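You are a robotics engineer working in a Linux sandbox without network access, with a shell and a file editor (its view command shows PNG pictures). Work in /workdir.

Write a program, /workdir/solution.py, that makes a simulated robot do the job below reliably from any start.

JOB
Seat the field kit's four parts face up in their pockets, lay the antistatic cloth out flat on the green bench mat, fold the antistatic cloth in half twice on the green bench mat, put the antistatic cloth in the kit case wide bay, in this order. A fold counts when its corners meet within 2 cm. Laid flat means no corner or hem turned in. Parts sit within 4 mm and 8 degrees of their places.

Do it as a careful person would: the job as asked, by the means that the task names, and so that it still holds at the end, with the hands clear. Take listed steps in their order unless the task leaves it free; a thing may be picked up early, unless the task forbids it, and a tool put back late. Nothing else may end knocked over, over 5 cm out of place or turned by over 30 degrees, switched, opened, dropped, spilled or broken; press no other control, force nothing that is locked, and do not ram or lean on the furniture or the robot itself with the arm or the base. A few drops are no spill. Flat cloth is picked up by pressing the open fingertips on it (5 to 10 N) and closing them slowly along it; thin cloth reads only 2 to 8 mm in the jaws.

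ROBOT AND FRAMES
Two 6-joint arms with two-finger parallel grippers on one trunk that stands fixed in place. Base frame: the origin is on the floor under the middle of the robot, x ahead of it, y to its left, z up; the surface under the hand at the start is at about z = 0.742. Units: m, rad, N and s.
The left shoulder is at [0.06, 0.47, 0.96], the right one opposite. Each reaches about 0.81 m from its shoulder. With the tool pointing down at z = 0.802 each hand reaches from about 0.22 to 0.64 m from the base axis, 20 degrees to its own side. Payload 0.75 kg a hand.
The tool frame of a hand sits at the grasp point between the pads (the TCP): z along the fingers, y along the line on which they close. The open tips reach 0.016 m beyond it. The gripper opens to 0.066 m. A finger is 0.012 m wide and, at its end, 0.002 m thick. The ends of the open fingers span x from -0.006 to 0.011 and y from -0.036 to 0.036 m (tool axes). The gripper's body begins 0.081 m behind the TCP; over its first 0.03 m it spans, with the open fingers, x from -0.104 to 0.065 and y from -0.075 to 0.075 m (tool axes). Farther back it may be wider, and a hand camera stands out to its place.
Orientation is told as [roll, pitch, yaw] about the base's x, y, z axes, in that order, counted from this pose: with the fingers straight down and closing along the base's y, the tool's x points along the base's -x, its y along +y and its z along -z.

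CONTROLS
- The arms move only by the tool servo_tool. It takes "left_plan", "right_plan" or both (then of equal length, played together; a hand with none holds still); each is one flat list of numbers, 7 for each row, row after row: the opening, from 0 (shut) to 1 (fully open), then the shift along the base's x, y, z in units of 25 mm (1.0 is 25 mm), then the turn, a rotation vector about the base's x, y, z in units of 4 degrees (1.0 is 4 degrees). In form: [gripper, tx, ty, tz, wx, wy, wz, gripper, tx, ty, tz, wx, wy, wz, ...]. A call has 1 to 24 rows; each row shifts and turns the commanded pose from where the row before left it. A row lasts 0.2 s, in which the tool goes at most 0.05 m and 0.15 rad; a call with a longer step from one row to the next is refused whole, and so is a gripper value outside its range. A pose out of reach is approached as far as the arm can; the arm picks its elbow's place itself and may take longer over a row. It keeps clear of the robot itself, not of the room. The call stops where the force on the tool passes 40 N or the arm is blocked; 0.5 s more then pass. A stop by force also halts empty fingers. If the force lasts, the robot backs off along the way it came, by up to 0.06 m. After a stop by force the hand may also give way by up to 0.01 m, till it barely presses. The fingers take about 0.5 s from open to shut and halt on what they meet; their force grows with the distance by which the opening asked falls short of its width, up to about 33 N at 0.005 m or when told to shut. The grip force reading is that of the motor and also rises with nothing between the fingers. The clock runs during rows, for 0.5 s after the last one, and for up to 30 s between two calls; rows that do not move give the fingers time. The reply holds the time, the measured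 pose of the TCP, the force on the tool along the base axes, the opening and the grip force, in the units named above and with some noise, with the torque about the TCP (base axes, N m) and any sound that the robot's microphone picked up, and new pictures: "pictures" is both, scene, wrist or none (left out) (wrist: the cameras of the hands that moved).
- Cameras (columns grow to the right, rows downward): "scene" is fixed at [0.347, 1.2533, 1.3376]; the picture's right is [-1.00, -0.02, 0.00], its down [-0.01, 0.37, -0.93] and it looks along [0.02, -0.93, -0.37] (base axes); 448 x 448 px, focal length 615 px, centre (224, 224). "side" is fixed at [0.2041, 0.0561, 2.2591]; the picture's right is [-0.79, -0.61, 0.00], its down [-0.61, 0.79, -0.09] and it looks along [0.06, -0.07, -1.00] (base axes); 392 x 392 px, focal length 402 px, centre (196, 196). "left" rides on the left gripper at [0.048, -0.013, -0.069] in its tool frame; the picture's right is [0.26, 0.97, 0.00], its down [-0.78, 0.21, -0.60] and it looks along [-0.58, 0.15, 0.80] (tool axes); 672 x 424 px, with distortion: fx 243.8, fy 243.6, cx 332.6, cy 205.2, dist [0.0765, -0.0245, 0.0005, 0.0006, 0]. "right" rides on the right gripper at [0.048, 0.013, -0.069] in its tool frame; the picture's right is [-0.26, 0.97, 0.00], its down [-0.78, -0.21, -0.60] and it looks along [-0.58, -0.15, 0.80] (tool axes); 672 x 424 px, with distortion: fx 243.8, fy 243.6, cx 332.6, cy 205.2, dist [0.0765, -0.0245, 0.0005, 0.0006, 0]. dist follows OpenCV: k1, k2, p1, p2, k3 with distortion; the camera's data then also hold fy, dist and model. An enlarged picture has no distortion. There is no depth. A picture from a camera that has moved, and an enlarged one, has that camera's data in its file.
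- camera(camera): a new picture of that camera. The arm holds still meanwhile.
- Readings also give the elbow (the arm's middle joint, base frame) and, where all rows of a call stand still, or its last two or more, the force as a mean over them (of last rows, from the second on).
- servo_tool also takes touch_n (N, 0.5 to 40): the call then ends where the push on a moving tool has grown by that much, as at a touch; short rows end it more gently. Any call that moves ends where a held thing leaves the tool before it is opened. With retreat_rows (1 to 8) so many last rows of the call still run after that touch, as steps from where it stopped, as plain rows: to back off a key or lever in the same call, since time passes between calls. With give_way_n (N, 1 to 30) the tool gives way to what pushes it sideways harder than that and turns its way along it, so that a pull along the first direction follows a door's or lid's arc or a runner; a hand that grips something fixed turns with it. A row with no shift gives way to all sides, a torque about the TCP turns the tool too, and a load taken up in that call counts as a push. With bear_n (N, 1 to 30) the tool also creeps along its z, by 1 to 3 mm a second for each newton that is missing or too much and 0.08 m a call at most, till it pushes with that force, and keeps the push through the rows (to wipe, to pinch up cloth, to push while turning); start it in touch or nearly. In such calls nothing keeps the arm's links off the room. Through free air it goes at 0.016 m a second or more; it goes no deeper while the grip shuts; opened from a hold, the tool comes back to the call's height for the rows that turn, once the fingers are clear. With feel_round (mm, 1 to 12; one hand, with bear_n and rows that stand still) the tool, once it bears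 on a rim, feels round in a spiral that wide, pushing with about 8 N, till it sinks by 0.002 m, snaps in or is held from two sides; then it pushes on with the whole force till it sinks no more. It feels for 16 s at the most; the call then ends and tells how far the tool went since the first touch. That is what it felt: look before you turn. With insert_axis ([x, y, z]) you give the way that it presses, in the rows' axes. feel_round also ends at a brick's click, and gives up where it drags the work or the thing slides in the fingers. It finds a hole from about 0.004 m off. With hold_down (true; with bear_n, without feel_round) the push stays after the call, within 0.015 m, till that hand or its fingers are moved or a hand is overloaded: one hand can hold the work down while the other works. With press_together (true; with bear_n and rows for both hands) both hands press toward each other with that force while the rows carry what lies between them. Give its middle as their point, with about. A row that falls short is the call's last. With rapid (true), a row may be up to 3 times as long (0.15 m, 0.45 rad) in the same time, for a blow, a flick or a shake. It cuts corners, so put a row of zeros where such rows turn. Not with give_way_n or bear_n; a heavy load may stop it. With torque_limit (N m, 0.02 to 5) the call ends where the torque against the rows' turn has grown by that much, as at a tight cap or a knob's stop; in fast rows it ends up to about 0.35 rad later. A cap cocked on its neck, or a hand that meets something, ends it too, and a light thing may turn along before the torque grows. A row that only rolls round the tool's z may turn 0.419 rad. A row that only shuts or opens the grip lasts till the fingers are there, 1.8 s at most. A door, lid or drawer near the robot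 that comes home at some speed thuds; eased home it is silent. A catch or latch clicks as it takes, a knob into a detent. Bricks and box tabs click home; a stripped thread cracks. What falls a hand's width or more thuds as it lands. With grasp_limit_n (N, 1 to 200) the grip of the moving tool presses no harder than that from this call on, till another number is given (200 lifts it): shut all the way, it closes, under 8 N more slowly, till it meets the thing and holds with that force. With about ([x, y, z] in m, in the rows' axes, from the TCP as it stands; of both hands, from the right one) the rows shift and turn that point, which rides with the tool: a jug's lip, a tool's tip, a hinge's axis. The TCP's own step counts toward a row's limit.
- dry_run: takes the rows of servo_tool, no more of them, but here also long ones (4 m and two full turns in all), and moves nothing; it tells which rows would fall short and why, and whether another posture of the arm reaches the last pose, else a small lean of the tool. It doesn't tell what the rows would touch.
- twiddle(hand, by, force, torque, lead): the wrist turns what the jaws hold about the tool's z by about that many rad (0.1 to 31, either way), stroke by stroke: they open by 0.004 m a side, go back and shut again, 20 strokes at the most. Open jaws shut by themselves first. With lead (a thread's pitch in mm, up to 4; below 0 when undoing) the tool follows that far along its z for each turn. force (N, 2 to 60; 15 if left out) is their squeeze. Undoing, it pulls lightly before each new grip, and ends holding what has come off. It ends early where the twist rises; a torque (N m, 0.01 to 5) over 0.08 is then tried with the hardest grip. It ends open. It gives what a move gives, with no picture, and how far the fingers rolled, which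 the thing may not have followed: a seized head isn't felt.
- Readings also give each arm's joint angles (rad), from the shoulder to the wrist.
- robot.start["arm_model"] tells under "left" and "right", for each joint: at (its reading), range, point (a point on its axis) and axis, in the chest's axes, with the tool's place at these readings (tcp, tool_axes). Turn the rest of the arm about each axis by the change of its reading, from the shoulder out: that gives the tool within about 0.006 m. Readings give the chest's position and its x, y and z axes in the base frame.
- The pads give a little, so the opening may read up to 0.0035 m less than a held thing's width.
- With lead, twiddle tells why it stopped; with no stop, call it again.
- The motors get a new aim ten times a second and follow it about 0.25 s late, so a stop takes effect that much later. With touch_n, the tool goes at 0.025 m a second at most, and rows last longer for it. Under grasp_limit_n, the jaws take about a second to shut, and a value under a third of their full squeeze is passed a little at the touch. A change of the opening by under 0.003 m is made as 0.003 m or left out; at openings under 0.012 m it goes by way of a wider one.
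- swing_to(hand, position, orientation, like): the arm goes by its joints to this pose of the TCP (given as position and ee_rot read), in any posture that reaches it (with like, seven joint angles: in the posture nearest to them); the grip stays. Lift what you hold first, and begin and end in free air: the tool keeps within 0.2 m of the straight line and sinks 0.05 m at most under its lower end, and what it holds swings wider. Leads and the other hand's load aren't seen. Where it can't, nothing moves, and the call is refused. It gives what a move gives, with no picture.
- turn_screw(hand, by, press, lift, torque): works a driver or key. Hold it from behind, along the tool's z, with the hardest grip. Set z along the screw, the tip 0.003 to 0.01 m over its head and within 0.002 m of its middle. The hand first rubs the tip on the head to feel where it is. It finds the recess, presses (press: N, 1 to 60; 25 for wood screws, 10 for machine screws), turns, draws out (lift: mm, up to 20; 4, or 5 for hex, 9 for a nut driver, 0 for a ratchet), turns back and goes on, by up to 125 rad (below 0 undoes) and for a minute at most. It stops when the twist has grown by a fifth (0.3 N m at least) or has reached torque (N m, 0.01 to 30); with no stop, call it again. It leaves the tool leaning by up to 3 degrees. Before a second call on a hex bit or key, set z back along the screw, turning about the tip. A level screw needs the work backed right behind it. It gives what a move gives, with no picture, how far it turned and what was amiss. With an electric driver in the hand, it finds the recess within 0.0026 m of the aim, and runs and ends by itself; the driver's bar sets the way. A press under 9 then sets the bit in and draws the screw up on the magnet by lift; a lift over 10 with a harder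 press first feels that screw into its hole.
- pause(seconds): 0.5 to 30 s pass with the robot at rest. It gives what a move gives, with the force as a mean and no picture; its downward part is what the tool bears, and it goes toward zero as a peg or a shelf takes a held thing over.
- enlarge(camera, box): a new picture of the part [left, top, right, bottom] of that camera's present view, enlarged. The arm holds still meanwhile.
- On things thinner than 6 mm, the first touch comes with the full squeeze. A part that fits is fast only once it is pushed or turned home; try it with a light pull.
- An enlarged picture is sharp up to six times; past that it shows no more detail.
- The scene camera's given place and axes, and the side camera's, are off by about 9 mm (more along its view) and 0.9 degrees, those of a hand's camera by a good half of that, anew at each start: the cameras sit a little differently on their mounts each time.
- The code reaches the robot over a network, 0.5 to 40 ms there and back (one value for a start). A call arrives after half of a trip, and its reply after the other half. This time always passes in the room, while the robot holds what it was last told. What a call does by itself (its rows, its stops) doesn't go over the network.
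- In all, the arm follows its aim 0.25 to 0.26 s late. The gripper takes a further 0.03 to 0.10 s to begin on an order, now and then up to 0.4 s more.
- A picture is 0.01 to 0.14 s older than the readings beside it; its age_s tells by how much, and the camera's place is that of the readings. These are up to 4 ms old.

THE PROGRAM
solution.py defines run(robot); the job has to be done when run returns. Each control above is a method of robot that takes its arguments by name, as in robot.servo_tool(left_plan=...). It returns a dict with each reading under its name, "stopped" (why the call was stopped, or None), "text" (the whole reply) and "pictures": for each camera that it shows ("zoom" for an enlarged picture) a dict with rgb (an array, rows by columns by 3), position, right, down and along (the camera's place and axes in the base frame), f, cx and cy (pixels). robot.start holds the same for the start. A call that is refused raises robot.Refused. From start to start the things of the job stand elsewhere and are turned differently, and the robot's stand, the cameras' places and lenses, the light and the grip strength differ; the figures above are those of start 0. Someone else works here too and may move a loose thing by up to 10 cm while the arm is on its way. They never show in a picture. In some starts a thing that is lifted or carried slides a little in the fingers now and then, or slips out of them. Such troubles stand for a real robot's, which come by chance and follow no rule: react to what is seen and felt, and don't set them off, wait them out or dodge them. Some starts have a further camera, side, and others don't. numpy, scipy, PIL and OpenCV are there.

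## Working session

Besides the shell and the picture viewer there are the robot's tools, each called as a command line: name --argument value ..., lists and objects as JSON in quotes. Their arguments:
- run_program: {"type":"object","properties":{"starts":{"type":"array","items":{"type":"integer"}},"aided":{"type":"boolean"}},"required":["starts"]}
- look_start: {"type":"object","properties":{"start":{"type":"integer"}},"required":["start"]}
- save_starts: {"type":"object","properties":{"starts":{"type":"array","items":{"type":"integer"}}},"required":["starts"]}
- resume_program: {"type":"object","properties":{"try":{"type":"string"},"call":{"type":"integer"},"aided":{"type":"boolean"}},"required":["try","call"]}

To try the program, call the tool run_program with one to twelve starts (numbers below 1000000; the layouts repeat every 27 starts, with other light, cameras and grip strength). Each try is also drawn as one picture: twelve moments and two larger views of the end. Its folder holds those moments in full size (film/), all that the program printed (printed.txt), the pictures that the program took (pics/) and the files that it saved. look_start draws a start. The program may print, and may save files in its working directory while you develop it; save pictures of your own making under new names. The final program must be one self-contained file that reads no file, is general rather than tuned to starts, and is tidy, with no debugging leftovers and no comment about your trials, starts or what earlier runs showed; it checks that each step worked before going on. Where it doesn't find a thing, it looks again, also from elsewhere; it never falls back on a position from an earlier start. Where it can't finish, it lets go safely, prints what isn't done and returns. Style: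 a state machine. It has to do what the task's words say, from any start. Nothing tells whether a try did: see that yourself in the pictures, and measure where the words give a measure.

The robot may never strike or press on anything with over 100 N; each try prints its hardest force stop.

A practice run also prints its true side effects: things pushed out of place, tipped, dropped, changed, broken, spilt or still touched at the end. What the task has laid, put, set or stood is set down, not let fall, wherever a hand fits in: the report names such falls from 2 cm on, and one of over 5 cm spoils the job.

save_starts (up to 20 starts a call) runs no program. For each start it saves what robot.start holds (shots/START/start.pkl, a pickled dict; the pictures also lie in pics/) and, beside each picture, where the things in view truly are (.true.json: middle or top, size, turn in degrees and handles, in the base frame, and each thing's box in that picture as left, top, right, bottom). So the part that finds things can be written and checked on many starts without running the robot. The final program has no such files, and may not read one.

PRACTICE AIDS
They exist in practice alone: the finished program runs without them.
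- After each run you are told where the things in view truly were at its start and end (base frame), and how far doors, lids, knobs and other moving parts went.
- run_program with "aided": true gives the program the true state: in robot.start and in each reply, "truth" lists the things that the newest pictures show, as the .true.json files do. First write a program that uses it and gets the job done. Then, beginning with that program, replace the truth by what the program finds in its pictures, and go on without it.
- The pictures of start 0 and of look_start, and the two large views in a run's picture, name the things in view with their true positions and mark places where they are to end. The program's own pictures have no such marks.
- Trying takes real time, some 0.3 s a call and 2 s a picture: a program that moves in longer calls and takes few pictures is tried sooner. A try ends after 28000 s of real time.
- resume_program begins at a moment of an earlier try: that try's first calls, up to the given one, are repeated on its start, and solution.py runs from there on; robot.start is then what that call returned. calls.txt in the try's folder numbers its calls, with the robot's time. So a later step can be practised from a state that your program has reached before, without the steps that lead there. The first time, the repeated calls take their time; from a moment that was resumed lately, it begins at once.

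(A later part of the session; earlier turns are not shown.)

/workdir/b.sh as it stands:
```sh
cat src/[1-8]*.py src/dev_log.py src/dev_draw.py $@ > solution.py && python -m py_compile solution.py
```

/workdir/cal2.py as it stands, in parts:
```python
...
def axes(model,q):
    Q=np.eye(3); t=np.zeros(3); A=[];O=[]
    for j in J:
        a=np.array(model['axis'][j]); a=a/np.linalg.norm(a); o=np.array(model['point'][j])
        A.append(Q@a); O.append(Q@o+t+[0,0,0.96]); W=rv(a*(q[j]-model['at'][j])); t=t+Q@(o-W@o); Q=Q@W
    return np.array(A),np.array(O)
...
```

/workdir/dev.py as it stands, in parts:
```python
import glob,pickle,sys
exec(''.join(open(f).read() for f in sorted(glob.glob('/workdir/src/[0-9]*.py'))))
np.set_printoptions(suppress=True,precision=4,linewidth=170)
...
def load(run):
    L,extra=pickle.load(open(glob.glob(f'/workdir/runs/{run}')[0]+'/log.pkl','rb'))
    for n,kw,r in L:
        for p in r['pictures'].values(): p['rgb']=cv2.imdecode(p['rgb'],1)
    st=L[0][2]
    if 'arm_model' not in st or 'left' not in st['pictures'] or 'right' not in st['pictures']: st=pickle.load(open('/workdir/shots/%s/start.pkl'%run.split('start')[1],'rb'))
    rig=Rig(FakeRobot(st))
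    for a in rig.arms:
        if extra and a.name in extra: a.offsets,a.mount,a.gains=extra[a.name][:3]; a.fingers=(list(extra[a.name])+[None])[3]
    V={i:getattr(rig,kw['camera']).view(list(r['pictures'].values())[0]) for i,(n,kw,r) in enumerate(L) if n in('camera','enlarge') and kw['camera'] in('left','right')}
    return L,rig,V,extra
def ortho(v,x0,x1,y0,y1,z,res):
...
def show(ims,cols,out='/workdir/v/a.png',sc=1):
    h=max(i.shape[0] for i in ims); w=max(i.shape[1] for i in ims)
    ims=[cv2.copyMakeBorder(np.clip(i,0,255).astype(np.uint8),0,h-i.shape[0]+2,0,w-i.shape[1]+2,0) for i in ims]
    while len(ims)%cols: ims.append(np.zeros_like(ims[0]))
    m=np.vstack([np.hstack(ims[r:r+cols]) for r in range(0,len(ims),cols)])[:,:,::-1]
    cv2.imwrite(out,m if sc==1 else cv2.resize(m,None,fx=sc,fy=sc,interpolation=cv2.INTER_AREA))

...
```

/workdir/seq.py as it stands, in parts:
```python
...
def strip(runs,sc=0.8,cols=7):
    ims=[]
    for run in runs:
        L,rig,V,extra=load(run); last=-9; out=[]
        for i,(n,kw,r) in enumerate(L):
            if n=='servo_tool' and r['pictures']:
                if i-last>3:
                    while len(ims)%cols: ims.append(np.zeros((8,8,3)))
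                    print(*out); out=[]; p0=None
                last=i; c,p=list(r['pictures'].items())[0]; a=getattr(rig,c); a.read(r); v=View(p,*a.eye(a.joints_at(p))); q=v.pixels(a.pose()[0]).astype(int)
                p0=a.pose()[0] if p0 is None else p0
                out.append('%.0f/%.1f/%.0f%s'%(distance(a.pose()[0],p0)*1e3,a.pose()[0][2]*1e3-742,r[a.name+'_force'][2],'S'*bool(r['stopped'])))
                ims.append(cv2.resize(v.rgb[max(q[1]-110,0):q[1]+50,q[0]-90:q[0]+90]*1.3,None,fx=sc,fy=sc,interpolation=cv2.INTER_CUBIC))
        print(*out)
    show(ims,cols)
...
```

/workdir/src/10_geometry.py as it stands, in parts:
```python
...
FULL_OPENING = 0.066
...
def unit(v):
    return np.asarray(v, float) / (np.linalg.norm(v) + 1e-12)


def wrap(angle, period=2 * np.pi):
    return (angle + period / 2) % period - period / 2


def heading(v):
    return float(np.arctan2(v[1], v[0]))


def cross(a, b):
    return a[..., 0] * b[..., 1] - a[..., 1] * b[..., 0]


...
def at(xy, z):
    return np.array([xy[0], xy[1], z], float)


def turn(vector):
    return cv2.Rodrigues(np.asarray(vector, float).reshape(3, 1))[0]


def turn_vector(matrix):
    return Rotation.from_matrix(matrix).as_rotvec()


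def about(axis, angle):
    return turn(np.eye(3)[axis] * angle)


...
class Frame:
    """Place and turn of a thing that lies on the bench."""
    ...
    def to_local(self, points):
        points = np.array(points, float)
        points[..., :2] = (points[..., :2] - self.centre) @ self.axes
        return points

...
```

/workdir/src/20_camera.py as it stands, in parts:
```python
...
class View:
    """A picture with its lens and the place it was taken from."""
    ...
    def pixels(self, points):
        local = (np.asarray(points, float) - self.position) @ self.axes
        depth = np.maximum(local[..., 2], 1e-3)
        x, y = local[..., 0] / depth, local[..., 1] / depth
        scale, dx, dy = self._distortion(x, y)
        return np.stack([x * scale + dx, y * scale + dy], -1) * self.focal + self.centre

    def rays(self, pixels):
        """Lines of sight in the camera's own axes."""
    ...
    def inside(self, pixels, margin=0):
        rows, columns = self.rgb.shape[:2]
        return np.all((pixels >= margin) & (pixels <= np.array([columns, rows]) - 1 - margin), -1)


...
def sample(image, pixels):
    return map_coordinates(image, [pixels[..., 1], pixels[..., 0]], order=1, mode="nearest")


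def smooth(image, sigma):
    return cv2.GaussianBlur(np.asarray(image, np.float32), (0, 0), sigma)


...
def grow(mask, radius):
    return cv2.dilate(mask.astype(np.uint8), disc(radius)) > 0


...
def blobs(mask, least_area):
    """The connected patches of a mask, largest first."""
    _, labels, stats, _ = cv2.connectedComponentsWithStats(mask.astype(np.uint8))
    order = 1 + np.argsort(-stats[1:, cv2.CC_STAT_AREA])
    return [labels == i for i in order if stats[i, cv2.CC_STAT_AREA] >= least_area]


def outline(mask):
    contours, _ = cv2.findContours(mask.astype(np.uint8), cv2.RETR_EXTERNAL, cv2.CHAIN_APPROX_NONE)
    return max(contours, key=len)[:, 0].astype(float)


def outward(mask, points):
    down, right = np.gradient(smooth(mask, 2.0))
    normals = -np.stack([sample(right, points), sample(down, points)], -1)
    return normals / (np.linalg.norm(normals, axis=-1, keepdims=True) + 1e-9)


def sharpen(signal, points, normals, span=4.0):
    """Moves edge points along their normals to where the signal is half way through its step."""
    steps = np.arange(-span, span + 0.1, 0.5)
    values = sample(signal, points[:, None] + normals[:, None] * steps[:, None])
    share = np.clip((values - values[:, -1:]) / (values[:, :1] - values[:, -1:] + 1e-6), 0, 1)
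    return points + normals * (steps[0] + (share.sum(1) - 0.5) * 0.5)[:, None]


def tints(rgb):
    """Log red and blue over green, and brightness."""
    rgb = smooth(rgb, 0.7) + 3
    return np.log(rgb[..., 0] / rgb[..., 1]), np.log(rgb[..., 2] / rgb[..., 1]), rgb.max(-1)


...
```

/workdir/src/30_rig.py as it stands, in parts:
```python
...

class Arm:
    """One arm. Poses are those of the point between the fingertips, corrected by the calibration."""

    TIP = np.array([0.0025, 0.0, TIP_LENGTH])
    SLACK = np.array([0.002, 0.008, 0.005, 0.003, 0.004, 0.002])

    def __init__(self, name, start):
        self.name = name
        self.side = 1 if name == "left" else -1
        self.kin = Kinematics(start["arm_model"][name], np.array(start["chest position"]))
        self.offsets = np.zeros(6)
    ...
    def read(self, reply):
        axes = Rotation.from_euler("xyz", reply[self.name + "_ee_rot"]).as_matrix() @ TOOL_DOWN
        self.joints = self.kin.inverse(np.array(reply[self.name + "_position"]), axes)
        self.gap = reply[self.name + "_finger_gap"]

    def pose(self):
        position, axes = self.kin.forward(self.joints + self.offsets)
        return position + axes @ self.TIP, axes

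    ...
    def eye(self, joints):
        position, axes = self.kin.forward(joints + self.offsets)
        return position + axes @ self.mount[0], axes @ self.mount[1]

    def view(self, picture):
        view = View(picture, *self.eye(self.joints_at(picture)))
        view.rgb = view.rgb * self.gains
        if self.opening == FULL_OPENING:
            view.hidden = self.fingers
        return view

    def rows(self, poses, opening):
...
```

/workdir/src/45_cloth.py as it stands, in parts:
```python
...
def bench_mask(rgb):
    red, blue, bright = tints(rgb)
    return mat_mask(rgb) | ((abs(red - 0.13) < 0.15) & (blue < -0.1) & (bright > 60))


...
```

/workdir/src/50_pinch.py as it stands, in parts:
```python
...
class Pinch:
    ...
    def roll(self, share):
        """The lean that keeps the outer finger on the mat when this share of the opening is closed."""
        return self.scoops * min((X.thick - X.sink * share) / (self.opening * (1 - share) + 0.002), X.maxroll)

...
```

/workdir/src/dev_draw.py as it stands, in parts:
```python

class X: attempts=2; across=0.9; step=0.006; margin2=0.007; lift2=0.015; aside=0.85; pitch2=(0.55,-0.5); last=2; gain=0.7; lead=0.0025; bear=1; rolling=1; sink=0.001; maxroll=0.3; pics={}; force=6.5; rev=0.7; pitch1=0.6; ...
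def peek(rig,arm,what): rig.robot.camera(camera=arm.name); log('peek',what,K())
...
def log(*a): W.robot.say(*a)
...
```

```bash
cd /workdir && cat runs/047_start5/log.txt | sed 's/  */ /g; s/, /,/g'
```

```text
11 t10 zero mean [-0.06 0.05 -0.12 0. 0.33 0. ] sd [0.09 0.05 0.07 0. 0.75 0. ] sd of sum [0.06 0.02 0.05 0. 0.57 0. ]
11 t10 [[0.0,0.0,-0.4],[-0.1,0.1,-0.1],[-0.2,0.1,0.0],[-0.0,0.0,-0.1],[-0.1,0.1,-0.1],[-0.0,0.0,-0.2],[-0.1,0.1,-0.1],[0.1,0.0,-0.2]]
21 t18 tiny mean [-0.01 0.03 -0.11 0.25 0.12 -0. ] sd [0.06 0.04 0.03 0.66 0.33 0. ] sd of sum [0.04 0.03 0.03 0.57 0.29 0. ]
21 t18 [[-0.1,0.1,-0.1],[0.0,0.0,-0.1],[-0.1,0.0,-0.1],[-0.0,0.1,-0.1],[0.0,0.0,-0.1],[0.1,0.0,-0.2],[-0.1,0.0,-0.1],[0.0,0.0,-0.1],[0.0,0.1,-0.1],[0.0,0.0,-0.1]]
33 t27 1mm mean [ 0.01 0.02 -0.69 0. 0.2 -0.1 ] sd [0.18 0.15 0.38 1. 1.4 0.7 ] sd of sum [0.24 0.14 0.39 0.81 1.3 0.63]
33 t27 [[-0.1,0.0,-0.0],[-0.0,-0.2,-0.8],[-0.3,0.0,-0.4],[-0.0,0.1,-0.3],[-0.1,0.0,-0.2],[-0.1,-0.1,-1.0],[-0.0,0.1,-1.5],[0.0,0.0,-0.4],[0.4,-0.0,-0.7],[0.2,-0.3,-0.9],[0.0,0.1,-0.9],[0.0,0.3,-0.6]]
45 t43 1mm/4 mean [-0.01 0.07 -0.95 0.2 0.4 0.1 ] sd [0.23 0.32 0.43 0.75 1.2 0.3 ] sd of sum [0.2 0.26 0.49 0.67 0.98 0.28]
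45 t43 [[-0.2,-0.1,-1.3],[0.0,-0.0,-0.8],[-0.0,0.3,-1.7],[-0.3,0.6,-1.1],[-0.2,-0.4,-1.0],[0.0,0.0,-0.2],[0.4,0.0,-0.9],[-0.2,0.5,-1.0],[-0.2,0.1,-0.2],[0.0,-0.4,-1.1],[0.3,-0.1,-1.2],[0.2,0.1,-1.1]]
57 t52 .3mm mean [-0.04 0.03 -0.25 -0.1 -0.2 0. ] sd [0.16 0.09 0.35 0.3 0.6 0. ] sd of sum [0.17 0.11 0.35 0.29 0.57 0. ]
57 t52 [[-0.1,0.0,-0.1],[-0.0,0.0,-0.1],[-0.0,0.1,-0.1],[-0.1,-0.0,-0.1],[0.1,0.0,-0.1],[0.3,-0.2,-0.1],[-0.1,0.0,-0.2],[-0.1,0.1,-0.1],[-0.3,0.1,-1.3],[0.0,0.1,-0.2],[-0.1,0.0,-0.1],[-0.1,0.1,-0.2]]
67 t59 3mm mean [ 0.06 0.02 -3.01 0. 0. 0. ] sd [0.38 0.22 0.31 0. 0. 0. ] sd of sum [0.25 0.16 0.23 0. 0. 0. ]
67 t59 [[0.3,-0.3,-2.4],[0.1,0.0,-3.2],[0.0,0.1,-2.9],[-0.1,-0.0,-2.3],[0.7,-0.3,-3.4],[-0.1,0.3,-3.1],[-0.3,-0.1,-3.1],[0.7,-0.1,-2.9],[-0.2,-0.1,-3.2],[-0.2,0.4,-3.2]]
77 t67 1mm touch mean [-0.02 0. -0.98 0.12 -0.25 -0.13] sd [0.43 0.23 0.47 0.33 1.2 0.6 ] sd of sum [0.28 0.15 0.4 0.28 0.76 0.38]
77 t67 [[-0.1,-0.1,-1.4],[0.1,0.3,-0.6],[0.3,-0.2,-1.3],[-0.1,0.1,-0.2],[0.3,-0.2,-1.1],[-0.8,0.3,-1.4],[0.3,-0.2,-1.4],[0.1,0.0,-0.9],[-0.6,0.4,-1.3],[0.3,-0.2,-0.2]]
91 t77 y mean [ 0.39 0.82 -0.16 0. 0.33 0.17] sd [0.36 0.49 0.28 0.41 0.62 0.99] sd of sum [0.23 0.35 0.32 0.28 0.77 0.88]
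91 t77 [[-0.1,0.0,-0.1],[-0.0,0.1,-0.1],[0.9,1.3,-0.1],[-0.2,0.1,-0.3],[0.5,1.2,-1.0],[0.2,0.6,0.1],[0.9,1.2,-0.3],[0.1,0.8,0.0],[0.4,1.0,-0.1],[0.7,1.2,0.0],[0.1,0.1,-0.1],[0.8,1.5,0.0],[0.4,0.8,0.0],[0.0,-0.0,-0.1]]
105 t87 y0.3 mean [ 0.09 0.16 -0.05 0. 0.08 -0.17] sd [0.16 0.25 0.05 0.58 0.28 0.55] sd of sum [0.21 0.24 0.03 0.37 0.29 0.57]
105 t87 [[0.7,1.4,0.0],[0.0,0.1,-0.1],[-0.1,0.0,-0.1],[-0.0,0.0,0.0],[0.0,0.1,-0.1],[0.0,0.0,0.0],[-0.0,0.0,-0.1],[0.3,0.5,-0.1],[0.1,0.0,0.0],[0.5,0.8,-0.1],[0.1,0.1,0.0],[0.0,0.0,-0.0],[0.0,0.0,-0.1],[0.2,0.4,0.0]]
105 t87 real 45.2269
```

```bash
cd /workdir && cat > t.py <<'E'
from dev import *
L,rig,V,e=load('046_start5'); a=rig.left
ids=[i for i in V if i>40]; print(ids)
def hull(gap,side):
    P=np.array([[-0.0025,0,0.016],[0.0074,0,0.016],[0.0074,0.002,0.016],[-0.0025,0.002,0.016],[-0.018,0,-0.05],[0.018,0,-0.05],[0.018,0.035,-0.05],[-0.018,0.035,-0.05]])
    return (P+[0,gap/2,0])*[1,side,1]
ims=[]
for i in (ids[1],ids[2],ids[3],ids[8],ids[13],ids[18]):
    g=L[i-1][2]['left_finger_gap']; v=View(L[i][2]['pictures']['left'],*a.mount); im=np.clip(v.rgb**0.7*5.3,0,255).astype(np.uint8).copy()
    for s in(1,-1):
        H=hull(g,s)
        for j in range(4):
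            q=v.pixels(np.linspace(H[j],H[j+4],30)); cv2.polylines(im,[q.round().astype(np.int32)],False,[(255,0,0),(0,255,0),(255,255,0),(0,0,255)][j],1)
    ims.append(im)
show(ims,2,sc=0.9)
E
python t.py
```

```text
[44, 47, 50, 61, 70, 74, 78, 81, 97, 106, 110, 114, 117, 132, 141, 145, 149, 152, 167, 176, 180, 184, 187]
```

View /workdir/v/a.png

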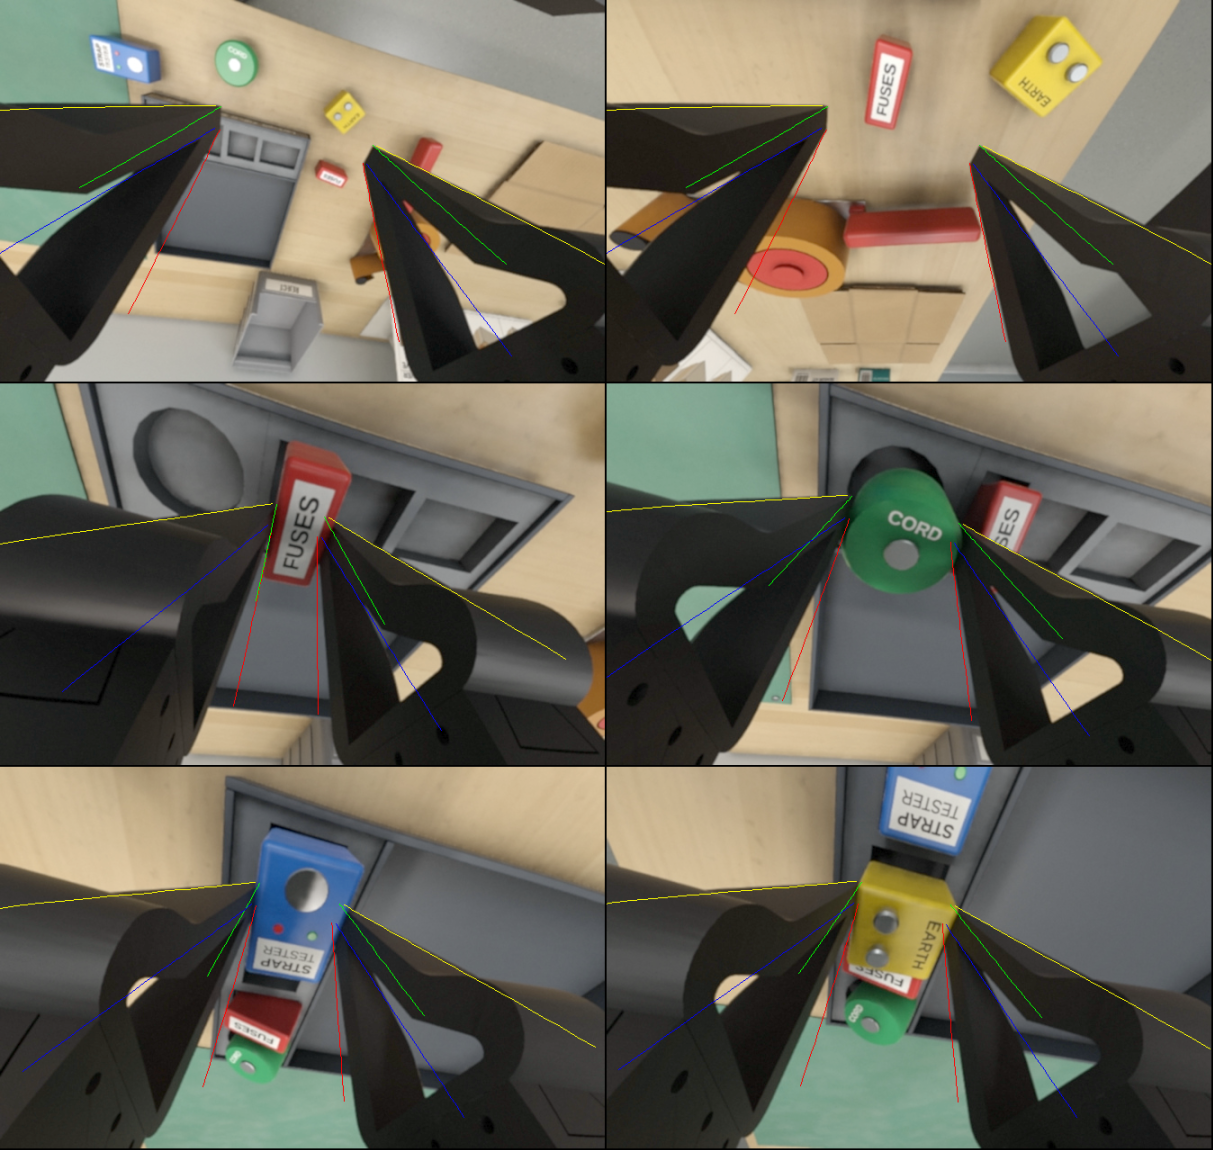

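```bash
cd /workdir && cat > src/42_kit.py <<'E'


# ---------------------------------------------------------------- seeing the kit

CASE_SIZE = np.array([0.3, 0.228, 0.026])
FOAM_HEIGHT = 0.022
POCKET_FLOOR = 0.008
BAY = np.array([0.037, 0.0])


class Body:
    """Place and axes of a solid thing, and how well its outline fitted."""

    def __init__(self, position, axes, misfit=np.inf, support=0):
        self.position, self.axes, self.misfit, self.support = position, axes, misfit, support

    def moved(self, change):
        return Body(self.position + self.axes @ change[:3], self.axes @ turn(change[3:]))

    def frame(self):
        return Frame(*self.position[:2], heading(self.axes[:, 0]))

    def tilt(self):
        return float(np.arccos(np.clip(self.axes[2, 2], -1, 1)))


class Solid:
    """A convex thing that is found by its outline."""

    def __init__(self, size, rounding, round_plan=False):
        self.size, self.round = np.array(size), round_plan
        ways = np.array([unit(way) for way in itertools.product((-1, 0, 1), repeat=3) if any(way)])
        core = np.array(list(itertools.product((-1, 1), repeat=3))) * (self.size / 2 - rounding)
        self.points = (core[:, None] + rounding * ways).reshape(-1, 3)
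        if round_plan:
            section = self.points[abs(self.points[:, 1] - core[0, 1]) < 1e-9] * [1, 0, 1]
            self.points = np.vstack([section @ about(2, angle) for angle in np.arange(0, np.pi, np.pi / 24)])

    def beyond(self, view, body, rays):
        """How many pixels the rays pass outside the body's outline."""
        local = (body.position + self.points @ body.axes.T - view.position) @ view.axes
        flat = local[:, :2] / np.maximum(local[:, 2:], 0.005)
        hull = flat[cv2.convexHull(flat.astype(np.float32), returnPoints=False)[:, 0]]
        steps = np.roll(hull, -1, 0) - hull
        steps /= np.linalg.norm(steps, axis=1, keepdims=True) + 1e-12
        return cross(rays[:, None, :2] - hull, steps).max(1) * view.focal[0]

    def fit(self, sightings, guess, spread, scales=(8.0, 1.0)):
        """The pose that fits the sighted outlines; spread tells how far it may stray along and about its axes."""
        def errors(change):
            return np.concatenate([self.beyond(view, guess.moved(change * spread), rays) for view, rays in sightings])
        change = np.zeros(6)
        if sum(len(rays) for _, rays in sightings) < 12:
            return guess
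        for scale in scales:
            def weighed(x):
                found = errors(x)
                return np.r_[np.sign(found) * scale * np.sqrt(np.log1p((found / scale) ** 2)), 2 * x]
            change = least_squares(weighed, change, diff_step=None, max_nfev=20).x
        body, found = guess.moved(change * spread), abs(errors(change))
        body.misfit, body.support = np.minimum(found, 3).mean(), int((found < 1.5).sum())
        return body


class Part(Solid):
    def __init__(self, name, size, tint, pocket, period):
        super().__init__(size, X.rounding, period == 0)
        self.name, self.tint, self.pocket, self.period = name, np.array(tint), np.array(pocket), period

    def outlines(self, view):
        """The rays along the outline of each patch in this part's colour."""
        red, blue, bright = tints(view.rgb)
        strength = (red * self.tint[0] + blue * self.tint[1]) / (self.tint @ self.tint)
        astray = abs(wrap(np.arctan2(blue, red) - heading(self.tint)))
        mask = (strength > 0.55) & (astray < 0.4) & (bright > 30)
        channels = np.array([self.tint[0], 0, self.tint[1]])
        signal = smooth(view.rgb @ (channels - channels.mean()).astype(np.float32), 0.6)
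        found = []
        for group in blobs(grow(mask, 4), 120)[:4]:
            patch = np.zeros(mask.shape, np.uint8)
            cv2.fillConvexPoly(patch, cv2.convexHull(np.argwhere(mask & group)[:, ::-1].astype(np.int32)), 1)
            points = outline(patch)[::2]
            normals = outward(patch, points)
            clear = view.inside(points, 4) & (sample(view.hidden.astype(float), points + 2 * normals) == 0)
            clear &= sample(mask.astype(float), points - normals) > 0.5
            if clear.sum() > 12:
                found.append(view.rays(sharpen(signal, points[clear], normals[clear], 3.0)))
        return found


CASE = Solid(CASE_SIZE, 0.0)


def case_outline(view):
    """Rays along the edges where the dark case stands out against the bench."""
    red, blue, bright = tints(view.rgb)
    bench = bench_mask(view.rgb)
    dark = (bright < 0.7 * np.median(bright[bench]) if bench.any() else bench) & ~bench
    points = np.vstack([np.zeros((0, 2))] + [outline(patch)[::3] for patch in blobs(dark & ~view.hidden, 600)])
    normals = outward(dark, points)
    clear = view.inside(points, 6) & (sample(bench.astype(float), points + 4 * normals) > 0.9)
    clear &= sample(grow(view.hidden, 3).astype(float), points) == 0
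    return view.rays(sharpen(smooth(view.rgb[..., 1], 0.6), points[clear], normals[clear], 3.0))
E
python - <<'E'
import re
s=open('/workdir/src/30_rig.py').read()
s=s.replace('''        if self.opening == FULL_OPENING:
            view.hidden = self.fingers
        return view
''','''        view.hidden = self.fingers if self.gap > 0.06 and self.fingers is not None else self.finger_wedges(picture)
        return view

    def finger_wedges(self, picture):
        """The parts of a picture that the fingers may cover at their present gap."""
        view = View(picture, *self.mount)
        mask = np.zeros(view.rgb.shape[:2], np.uint8)
        for side in (1, -1):
            points = (np.linspace(FINGER_TIP, FINGER_ROOT, 12).reshape(-1, 3) + [0, self.gap / 2, 0]) * [1, side, 1]
            cv2.fillConvexPoly(mask, cv2.convexHull(view.pixels(points).round().astype(np.int32)), 1)
        return grow(mask, 3)
''')
s=s.replace('''

class Arm:''','''
FINGER_TIP = np.array([[-0.0025, 0, 0.016], [0.0074, 0, 0.016], [0.0074, 0.002, 0.016]])
FINGER_ROOT = np.array([[-0.03, 0, -0.075], [0.024, 0, -0.05], [0.026, 0.05, -0.055]])


class Arm:''',1)
open('/workdir/src/30_rig.py','w').write(s)
s=open('/workdir/dev.py').read()
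s=s.replace("exec(''.join(open(f).read() for f in sorted(glob.glob('/workdir/src/[0-9]*.py'))))","exec([l for l in open('/workdir/src/dev_draw.py') if l.startswith('class X')][0])\ndef log(*a): pass\nexec(''.join(open(f).read() for f in sorted(glob.glob('/workdir/src/[0-9]*.py'))))")
s=s.replace("""    V={i:getattr(rig,kw['camera']).view(list(r['pictures'].values())[0]) for i,(n,kw,r) in enumerate(L) if n in('camera','enlarge') and kw['camera'] in('left','right')}
""","""    V={}
    for i,(n,kw,r) in enumerate(L):
        if 'left_position' in r: [a.read(r) for a in rig.arms]
        if n in('camera','enlarge') and kw['camera'] in('left','right'):
            a=getattr(rig,kw['camera']); V[i]=a.view(list(r['pictures'].values())[0]); V[i].pose=a.pose(); V[i].gap=a.gap; V[i].arm=a.name; V[i].truth={t['name']:t for t in r.get('truth') or []}
""")
open('/workdir/dev.py','w').write(s)
s=open('/workdir/src/dev_draw.py').read().replace('class X: ','class X: rounding=0.002; '); open('/workdir/src/dev_draw.py','w').write(s)
s=open('/workdir/b.sh').read().replace('cat src/[1-8]*.py src/dev_log.py src/dev_draw.py','cat src/10*.py src/dev_log.py src/dev_draw.py src/[2-8]*.py'); open('/workdir/b.sh','w').write(s)
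E
cat >> src/42_kit.py <<'E'


PARTS = [Part("fuse pack", (0.05, 0.022, 0.034), (1.1, -0.2), (-0.108, -0.0242), np.pi),
         Part("cord reel", (0.049, 0.049, 0.033), (-0.97, -0.55), (-0.108, -0.0753), 0),
         Part("strap tester", (0.036, 0.056, 0.034), (-0.6, 0.52), (-0.108, 0.0742), np.pi),
         Part("earthing block", (0.04, 0.04, 0.039), (0.19, -1.3), (-0.108, 0.0168), np.pi / 2)]
E
cat > t.py <<'E'
from dev import *
L,rig,V,e=load(sys.argv[1]); a=rig.left
ids=[i for i in V if i>40]
ims=[]
for i in (ids[1],ids[2],ids[3],ids[8],ids[13],ids[18]):
    v=V[i]; im=np.clip(v.rgb**0.7*5.3,0,255).astype(np.uint8).copy(); im[v.hidden]//=2
    def dots(rays,c):
        for p in v.pixels(v.position+rays@v.axes.T): cv2.circle(im,tuple(p.round().astype(int).tolist()),1,c,-1)
    dots(case_outline(v),(255,0,255))
    for P in PARTS:
        for r in P.outlines(v): dots(r,(0,255,255))
    ims.append(im)
show(ims,2,sc=0.75)
E
python t.py 046_start5
```

```text
(no output)
```

View /workdir/v/a.png

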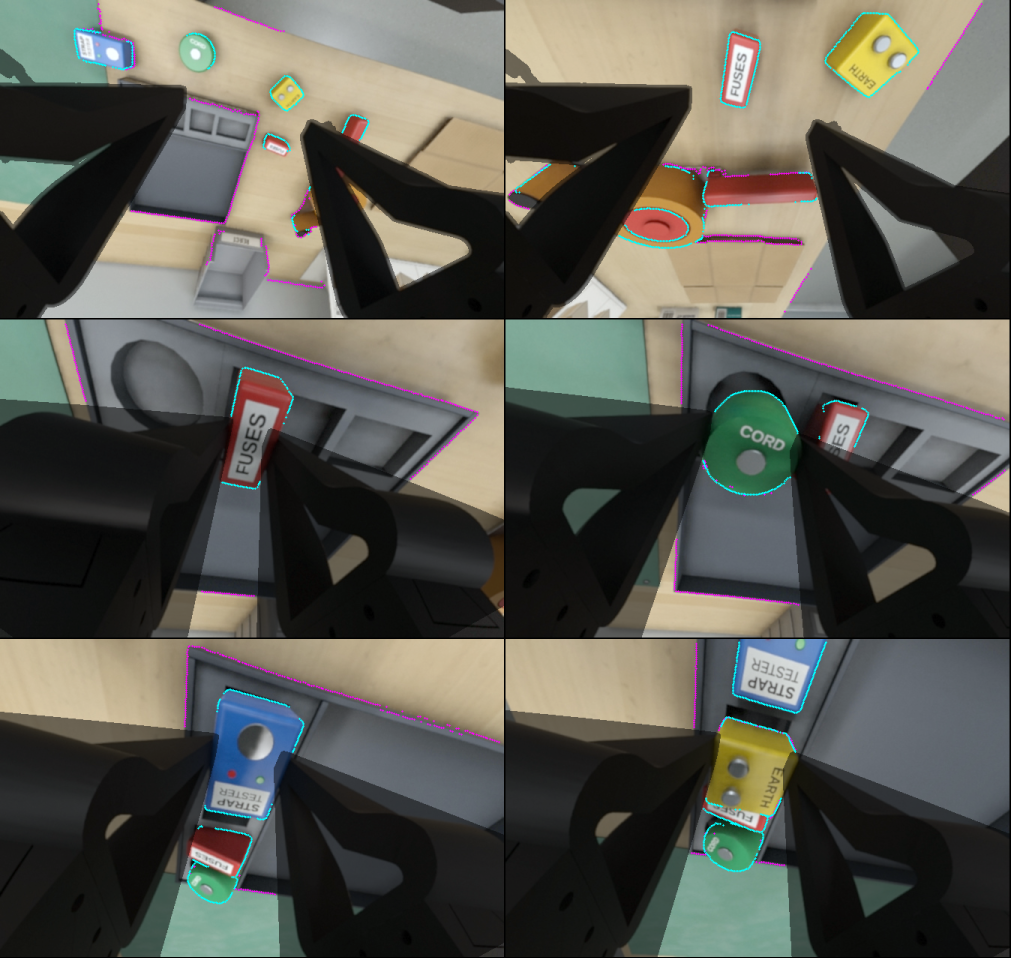

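```bash
cd /workdir && cat > t.py <<'E'
from dev import *
import time
def truthbody(t): return Body(np.array(t['centre'],float),about(2,np.radians(t['yaw'])))
for run in sys.argv[1:]:
    L,rig,V,e=load(run); a=rig.left; lvl=e['mat'][3]-0.002
    marks=[(int(l.split()[0]),l.split()[2],' '.join(l.split()[3:5])) for l in open(f'runs/{run}/log.txt') if len(l.split())>3 and l.split()[2] in('held','over')]
    for i,what,name in marks:
        if what=='held': nm=name
        v=V[i]; P=[p for p in PARTS if p.name==nm][0]; T=v.truth
        if v.gap<0.01 or 'kit case' not in T: continue
        t0=time.time()
        g=Body(at(T['kit case']['centre'],lvl+0.013),np.eye(3)); r=case_outline(v); r=r[abs(CASE.beyond(v,g,r))<25]
        c=CASE.fit([(v,r)],g,np.array([.02,.02,.002,.006,.006,.1]))
        tip,ax=v.pose; tb=truthbody(T[nm]); yaw=heading(ax[:,0]); k=round((heading(tb.axes[:,0])-yaw)/(np.pi/2))
        g=Body(tip-ax@[0.0025,0,P.size[2]/2-0.016]*[-1,-1,1]*0+ax[:,2]*(P.size[2]/2-0.016),ax@about(0,np.pi)@about(2,k*np.pi/2))
        rr=min(P.outlines(v),key=lambda r:np.median(abs(P.beyond(v,g,r))))
        sp=np.array([.005,.0007,.003,.01,.1,.01]); sp=sp if k%2==0 else sp[[1,0,2,4,3,5]]
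        b=P.fit([(v,rr)],g,sp)
        rel=c.frame().to_local(b.position-b.axes[:,2]*P.size[2]/2*0); tc=T['kit case']; tr=Frame(*tc['centre'][:2],np.radians(tc['yaw']+180)).to_local(tb.position)
        print(run[-7:],what,nm[:4],'case',((c.position-at(tc['centre'],lvl+.013))*1e3).round(1),'yaw %.1f tilt %.2f'%(np.degrees(c.frame().yaw),np.degrees(c.tilt())),'fit %.2f %d'%(c.misfit,c.support),'| part',((b.position-g.position)@ax*1e3).round(1),np.degrees(turn_vector(b.axes@g.axes.T)@ax).round(1),T[nm]['tilt'],'%.2f'%b.misfit,'| err',((rel-tr)[:2]*1e3).round(1),'dz %.1f'%(1e3*(b.position[2]-c.position[2]-tb.position[2]+.753)))
E
python t.py 046_start{3,5,7,20,23} | sed 's/  */ /g; s/\[ /[/g'
```

```text
_start3 held fuse case [-4.9 -20. 3.1] yaw -0.7 tilt 0.26 fit 1.37 47 | part [-13.8 0.4 2.5] [0. 0.6 -0.3] 90 2.26 | err [9.8 0.3] dz -1.7
_start3 over fuse case [-6.6 -3.6 3.1] yaw -2.3 tilt 0.27 fit 1.80 49 | part [-14.1 0.1 3.1] [0.1 0.4 -0.2] 90 2.25 | err [12.9 -18.7] dz -3.2
_start3 held cord case [-5.9 -3. 3.1] yaw -1.2 tilt 0.25 fit 1.52 59 | part [-10.7 0.8 3.5] [-0.2 -2. -0. ] 0 0.26 | err [18.1 -11.5] dz -6.0
_start3 over cord case [-5.9 -10. 2.7] yaw -2.5 tilt 0.34 fit 1.27 68 | part [-11.1 0.6 3.7] [-0.2 -1.6 -0. ] 0 0.27 | err [20.1 -6. ] dz -6.9
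_start3 held stra case [-0.1 -9.2 0.2] yaw -0.8 tilt 0.01 fit 0.28 22 | part [-16. -1.3 -0.6] [-0.5 -0.2 0.9] 1 1.03 | err [11.8 -6.5] dz -0.8
_start3 over stra case [-0. -8.4 0.2] yaw -0.3 tilt 0.01 fit 0.44 26 | part [-15.7 -1.3 0. ] [-0.3 -0.7 0.8] 1 1.16 | err [12.2 -6.1] dz -1.9
_start3 held eart case [10.8 -9.9 0.1] yaw -0.5 tilt 0.01 fit 0.59 27 | part [-22.5 0.5 -3.5] [0.2 -14.2 -0.4] 94 2.03 | err [-0.8 -8.2] dz -3.8
_start3 over eart case [0. -11.1 0.2] yaw 0.1 tilt 0.01 fit 0.74 22 | part [-24.9 0.2 -4.2] [0.1 -7.9 -0.3] 91 1.23 | err [10.8 -9.9] dz -7.2
_start5 held fuse case [6.8 -4.4 -1.6] yaw 0.0 tilt 0.09 fit 0.20 213 | part [1.7 0.3 0.2] [-0.1 0.5 0.3] 0 0.28 | err [-0.9 0.5] dz -1.1
_start5 over fuse case [6. -4.5 -1.4] yaw -0.2 tilt 0.14 fit 0.13 198 | part [1.9 0.3 -0.3] [-0.1 1.1 0.2] 0 0.42 | err [-0.2 -0.3] dz -1.0
_start5 held cord case [6.4 -4.5 -1.8] yaw 0.0 tilt 0.10 fit 0.21 261 | part [-6.8 0.5 2.2] [-0.2 -1.5 -0. ] 1 0.43 | err [-1.4 0.9] dz -1.4
_start5 over cord case [6.4 -4.2 -1.2] yaw -0.1 tilt 0.21 fit 0.29 253 | part [-6.4 0.5 2.1] [-0.1 -1.8 -0. ] 1 0.42 | err [-2. -0.6] dz -1.8
_start5 held stra case [4.8 -6.3 -2.2] yaw 0.3 tilt 0.10 fit 0.71 166 | part [-4.1 -0.3 1.7] [0. -1.4 -0.6] 3 0.46 | err [1.1 1. ] dz 2.2
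_start5 over stra case [4.5 -6.4 -2. ] yaw 0.4 tilt 0.08 fit 0.57 181 | part [-4.4 -0.5 2.1] [-0.1 -0.6 -0.4] 1 0.26 | err [1.2 1.2] dz 2.1
_start5 held eart case [4.7 -1.2 0. ] yaw 1.1 tilt 0.04 fit 0.31 58 | part [-12.2 -0.3 5. ] [-0.2 -3.9 0.3] 1 0.33 | err [-0.1 -5.6] dz -6.2
_start5 over eart case [5. -0.7 -0. ] yaw 1.2 tilt 0.07 fit 0.39 56 | part [-11.9 -0.6 4.2] [-0.1 -4.6 0.2] 1 0.49 | err [-0.2 -4.7] dz -6.2
_start7 held fuse case [1.9 4.8 -1.4] yaw 0.8 tilt 0.06 fit 0.48 188 | part [-0.3 0.2 0.6] [-0.9 0.5 -0.2] 0 0.71 | err [-1.1 -0.1] dz -1.3
_start7 over fuse case [1.9 4.9 -1.3] yaw 0.8 tilt 0.07 fit 0.48 204 | part [-0.2 0.2 0.8] [-1. 0.4 -0.1] 1 0.76 | err [-1. 0.2] dz -1.1
_start7 held cord case [1.4 5.2 -2.4] yaw 1.3 tilt 0.18 fit 0.57 223 | part [-4.2 0.3 2.1] [0.1 -1.3 -0. ] 0 0.43 | err [-1.3 0.4] dz -1.5
_start7 over cord case [1.9 6.1 -1.4] yaw 1.5 tilt 0.11 fit 0.64 210 | part [-4.7 0.6 2.3] [-0. -1.3 0. ] 1 0.46 | err [-1.9 0.3] dz -1.7
_start7 held stra case [-1.1 4.1 -2.1] yaw 1.7 tilt 0.13 fit 0.19 202 | part [0.3 -0. 0.4] [-0.1 -0.1 -0.2] 1 0.30 | err [-0.4 -0.5] dz 1.4
_start7 over stra case [-1.3 1.8 -3. ] yaw 1.7 tilt 0.15 fit 1.09 148 | part [0.4 0.1 0.3] [-0.1 -1.1 -0.2] 1 0.20 | err [0.5 1.4] dz 2.1
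_start7 held eart case [0.8 10.7 -0.2] yaw 0.2 tilt 0.08 fit 1.15 48 | part [1.3 0.2 5.5] [0.1 -3. 0. ] 0 0.41 | err [-0.7 -4.7] dz -7.1
_start7 over eart case [0.2 9.7 -0.2] yaw -0.1 tilt 0.05 fit 1.14 44 | part [1.5 0.3 5.4] [0.3 -3.5 0.1] 1 0.82 | err [-0.1 -4.3] dz -6.8
start20 held fuse case [8.2 -0.7 -2.3] yaw 0.1 tilt 0.24 fit 0.30 252 | part [-4.4 0.3 -0.2] [-0.2 0.4 0.2] 0 0.26 | err [-2.9 0.7] dz 0.9
start20 over fuse case [8.3 -0.5 -2.1] yaw 0.2 tilt 0.21 fit 0.31 265 | part [-4.5 0.5 -0.6] [-0.1 0.2 0.2] 0 0.20 | err [-2.6 0.6] dz 0.9
start20 held cord case [7.6 -0.8 -2.8] yaw 0.1 tilt 0.20 fit 0.35 262 | part [-6.4 0.8 2.2] [-0. -2.4 -0. ] 0 0.35 | err [-2.7 0.6] dz -0.6
start20 over cord case [7.9 -0.6 -2.6] yaw 0.0 tilt 0.16 fit 0.33 260 | part [-6.5 1.1 2.2] [-0.1 -2.3 -0. ] 0 0.37 | err [-2.7 0. ] dz -0.8
start20 held stra case [5.2 -5.4 -3. ] yaw -0.1 tilt 0.33 fit 1.08 144 | part [-6.3 0.9 3.7] [-0.2 8. 0.3] 8 0.45 | err [-0.3 2.4] dz 2.3
start20 over stra case [3.8 -5.6 -2.8] yaw -1.0 tilt 0.32 fit 1.30 135 | part [-7.5 0.9 2.8] [-0.1 0.6 0.1] 1 0.35 | err [0.7 1.1] dz 1.7
start20 held eart case [5. -0.8 -1.8] yaw 0.6 tilt 0.10 fit 0.17 66 | part [-6.3 1.3 4.9] [0. -3.7 0.2] 0 0.40 | err [-0.1 -3.7] dz -5.0
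start20 over eart case [5. -0.7 -2.3] yaw 0.7 tilt 0.14 fit 0.16 66 | part [-6.1 1.1 5.3] [0.1 -4.8 0.2] 0 0.44 | err [0. -2.8] dz -4.8
start23 held fuse case [2.5 4.8 -1.3] yaw 0.7 tilt 0.17 fit 0.22 241 | part [0.1 0.5 0.6] [-0.1 0.6 0.1] 1 0.49 | err [-0.7 0.2] dz 0.4
start23 over fuse case [1.9 4.7 -1.3] yaw 0.7 tilt 0.11 fit 0.16 229 | part [-0.3 0.3 0.7] [-0. 0.6 0.2] 0 0.42 | err [-0.3 0.3] dz -0.2
start23 held cord case [1.9 4.5 -1.6] yaw 1.0 tilt 0.12 fit 0.17 283 | part [-3.9 -0.2 2.8] [0.1 -3.2 0. ] 2 0.42 | err [-1.4 0.5] dz -0.3
start23 over cord case [2.3 4.2 -1.6] yaw 0.9 tilt 0.22 fit 0.21 267 | part [-3.9 -0.5 3. ] [0.1 -3.6 0. ] 3 0.39 | err [-2. 0.8] dz -0.7
start23 held stra case [0.9 3.8 -2.2] yaw 1.8 tilt 0.14 fit 0.27 194 | part [1.3 0.8 -0.7] [0.1 1.1 -0.1] 0 0.37 | err [-0. -1.] dz 1.2
start23 over stra case [0.9 3.6 -1.9] yaw 1.8 tilt 0.13 fit 0.23 190 | part [1. 0.4 -1.1] [0. 1. -0.2] 0 0.29 | err [0.7 -1. ] dz 1.1
start23 held eart case [2. 8. -0.1] yaw 0.0 tilt 0.04 fit 1.06 64 | part [-0.9 0.6 11. ] [0.2 -3. 0.3] 0 0.63 | err [-0.5 -4.5] dz -5.6
start23 over eart case [1.9 9. -0.2] yaw 0.1 tilt 0.03 fit 0.75 64 | part [-0.5 0.1 6.8] [0.3 -3.7 0.4] 7 1.52 | err [0.1 -5.2] dz -4.6
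```

```bash
cd /workdir && cat > t.py <<'E'
from dev import *
D={p.name:[] for p in PARTS}
for run in ['046_start%d'%s for s in (5,7,20,23,16,3)]:
    L,rig,V,e=load(run); lvl=e['mat'][3]-0.002
    for l in open(f'runs/{run}/log.txt'):
        w=l.split()
        if len(w)>3 and w[2]=='look':
            v=V[int(w[0])]
            for P in PARTS:
                t=v.truth.get(P.name)
                if not t or t['tilt']>0 or t['centre'][2]>0.7595: continue
                g=Body(at(t['centre'],lvl+P.size[2]/2),about(2,np.radians(t['yaw']))); O=P.outlines(v)
                if not O: continue
                r=min(O,key=lambda r:np.median(abs(P.beyond(v,g,r)))); b=P.fit([(v,r)],g,np.array([.02,.02,.005,.005,.005,.1]),(20,4,1))
                if b.misfit<1.2 and b.support>70: D[P.name].append((v,r,b,lvl))
for P in PARTS:
    print(P.name,len(D[P.name]))
    for h in P.size[2]+np.array([0,-.002,-.004,-.006]):
        o=[]
        for rd in (0.001,0.002,0.003,0.004):
            S=Solid([*P.size[:2],h],rd,P.round); B=[(S.fit([(v,r)],b,np.array([.02,.02,.005,.003,.003,.1]),(1,)),lvl) for v,r,b,lvl in D[P.name]]
            o.append('%.3f/%.1f'%(np.mean([b.misfit for b,l in B]),1e3*np.median([b.position[2]-h/2-l for b,l in B])))
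        print(' h %.3f'%h,*o)
E
python t.py
```

```text
fuse pack 7
 h 0.034 0.507/-4.2 0.496/-2.7 0.498/-1.0 0.546/0.6
 h 0.032 0.519/-2.3 0.523/-0.2 0.539/1.3 0.571/2.3
 h 0.030 0.549/0.0 0.553/1.6 0.561/2.8 0.594/4.4
 h 0.028 0.573/2.2 0.577/3.9 0.594/5.6 0.631/6.7
cord reel 6
 h 0.033 0.682/-7.3 0.630/-6.4 0.584/-5.4 0.543/-4.4
 h 0.031 0.625/-5.4 0.578/-4.4 0.537/-3.4 0.503/-2.2
 h 0.029 0.573/-3.3 0.532/-2.3 0.498/-1.2 0.471/0.0
 h 0.027 0.528/-1.3 0.493/-0.2 0.466/1.0 0.456/2.3
strap tester 8
 h 0.034 0.746/-4.5 0.758/-3.6 0.778/-2.8 0.804/-2.1
 h 0.032 0.732/-2.6 0.758/-1.9 0.783/-1.2 0.808/-0.5
 h 0.030 0.742/-0.9 0.770/-0.2 0.794/0.4 0.815/1.4
 h 0.028 0.758/0.8 0.783/1.4 0.789/2.2 0.787/3.3
earthing block 14
 h 0.039 0.426/-10.3 0.378/-8.5 0.343/-6.6 0.343/-4.7
 h 0.037 0.325/-7.7 0.276/-5.9 0.242/-3.9 0.256/-2.1
 h 0.035 0.264/-5.0 0.219/-3.3 0.193/-1.5 0.229/0.4
 h 0.033 0.285/-2.4 0.266/-0.7 0.262/1.1 0.315/3.3
```

```bash
cd /workdir && cat > t.py <<'E'
from dev import *
ims=[]
H={'fuse pack':(.034,.003),'cord reel':(.029,.004),'strap tester':(.032,.003),'earthing block':(.035,.003)}
def crop(v,S,b,r,k=3,R=62):
    c=v.pixels(b.position); im=cv2.getRectSubPix(v.rgb,(2*R,2*R),tuple(c.tolist())); im=np.clip(cv2.resize(im,None,fx=k,fy=k,interpolation=cv2.INTER_CUBIC),0,255)**0.8*3; im=im.astype(np.uint8)
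    f=lambda p:((p-c+R)*k-0.5).round().astype(np.int32)
    cv2.polylines(im,[cv2.convexHull(f(v.pixels(b.position+S.points@b.axes.T)))],True,(255,255,255),1)
    for p in f(v.pixels(v.position+r@v.axes.T)): cv2.circle(im,tuple(p.tolist()),1,(0,0,0),-1)
    return im
for run in ['046_start%d'%s for s in (7,23)]:
    L,rig,V,e=load(run); lvl=e['mat'][3]-0.002
    for l in open(f'runs/{run}/log.txt'):
        w=l.split()
        if len(w)>3 and w[2]==('look' if run[-1]=='7' else 'held'):
            v=V[int(w[0])]; P=[p for p in PARTS if p.name==' '.join(w[3:5])][0]; t=v.truth[P.name]; S=Solid([*P.size[:2],H[P.name][0]],H[P.name][1],P.round)
            g=Body(at(t['centre'],t['centre'][2]+lvl-.74),about(2,np.radians(t['yaw']))); r=min(P.outlines(v),key=lambda r:np.median(abs(P.beyond(v,g,r)))); b=S.fit([(v,r)],g,np.array([.02,.02,.005,.02,.02,.1]),(20,4,1))
            ims.append(crop(v,S,b,r) if w[2]=='look' else crop(v,S,b,r,2,93))
show(ims,4,sc=0.9)
E
python t.py
```

```text
(no output)
```

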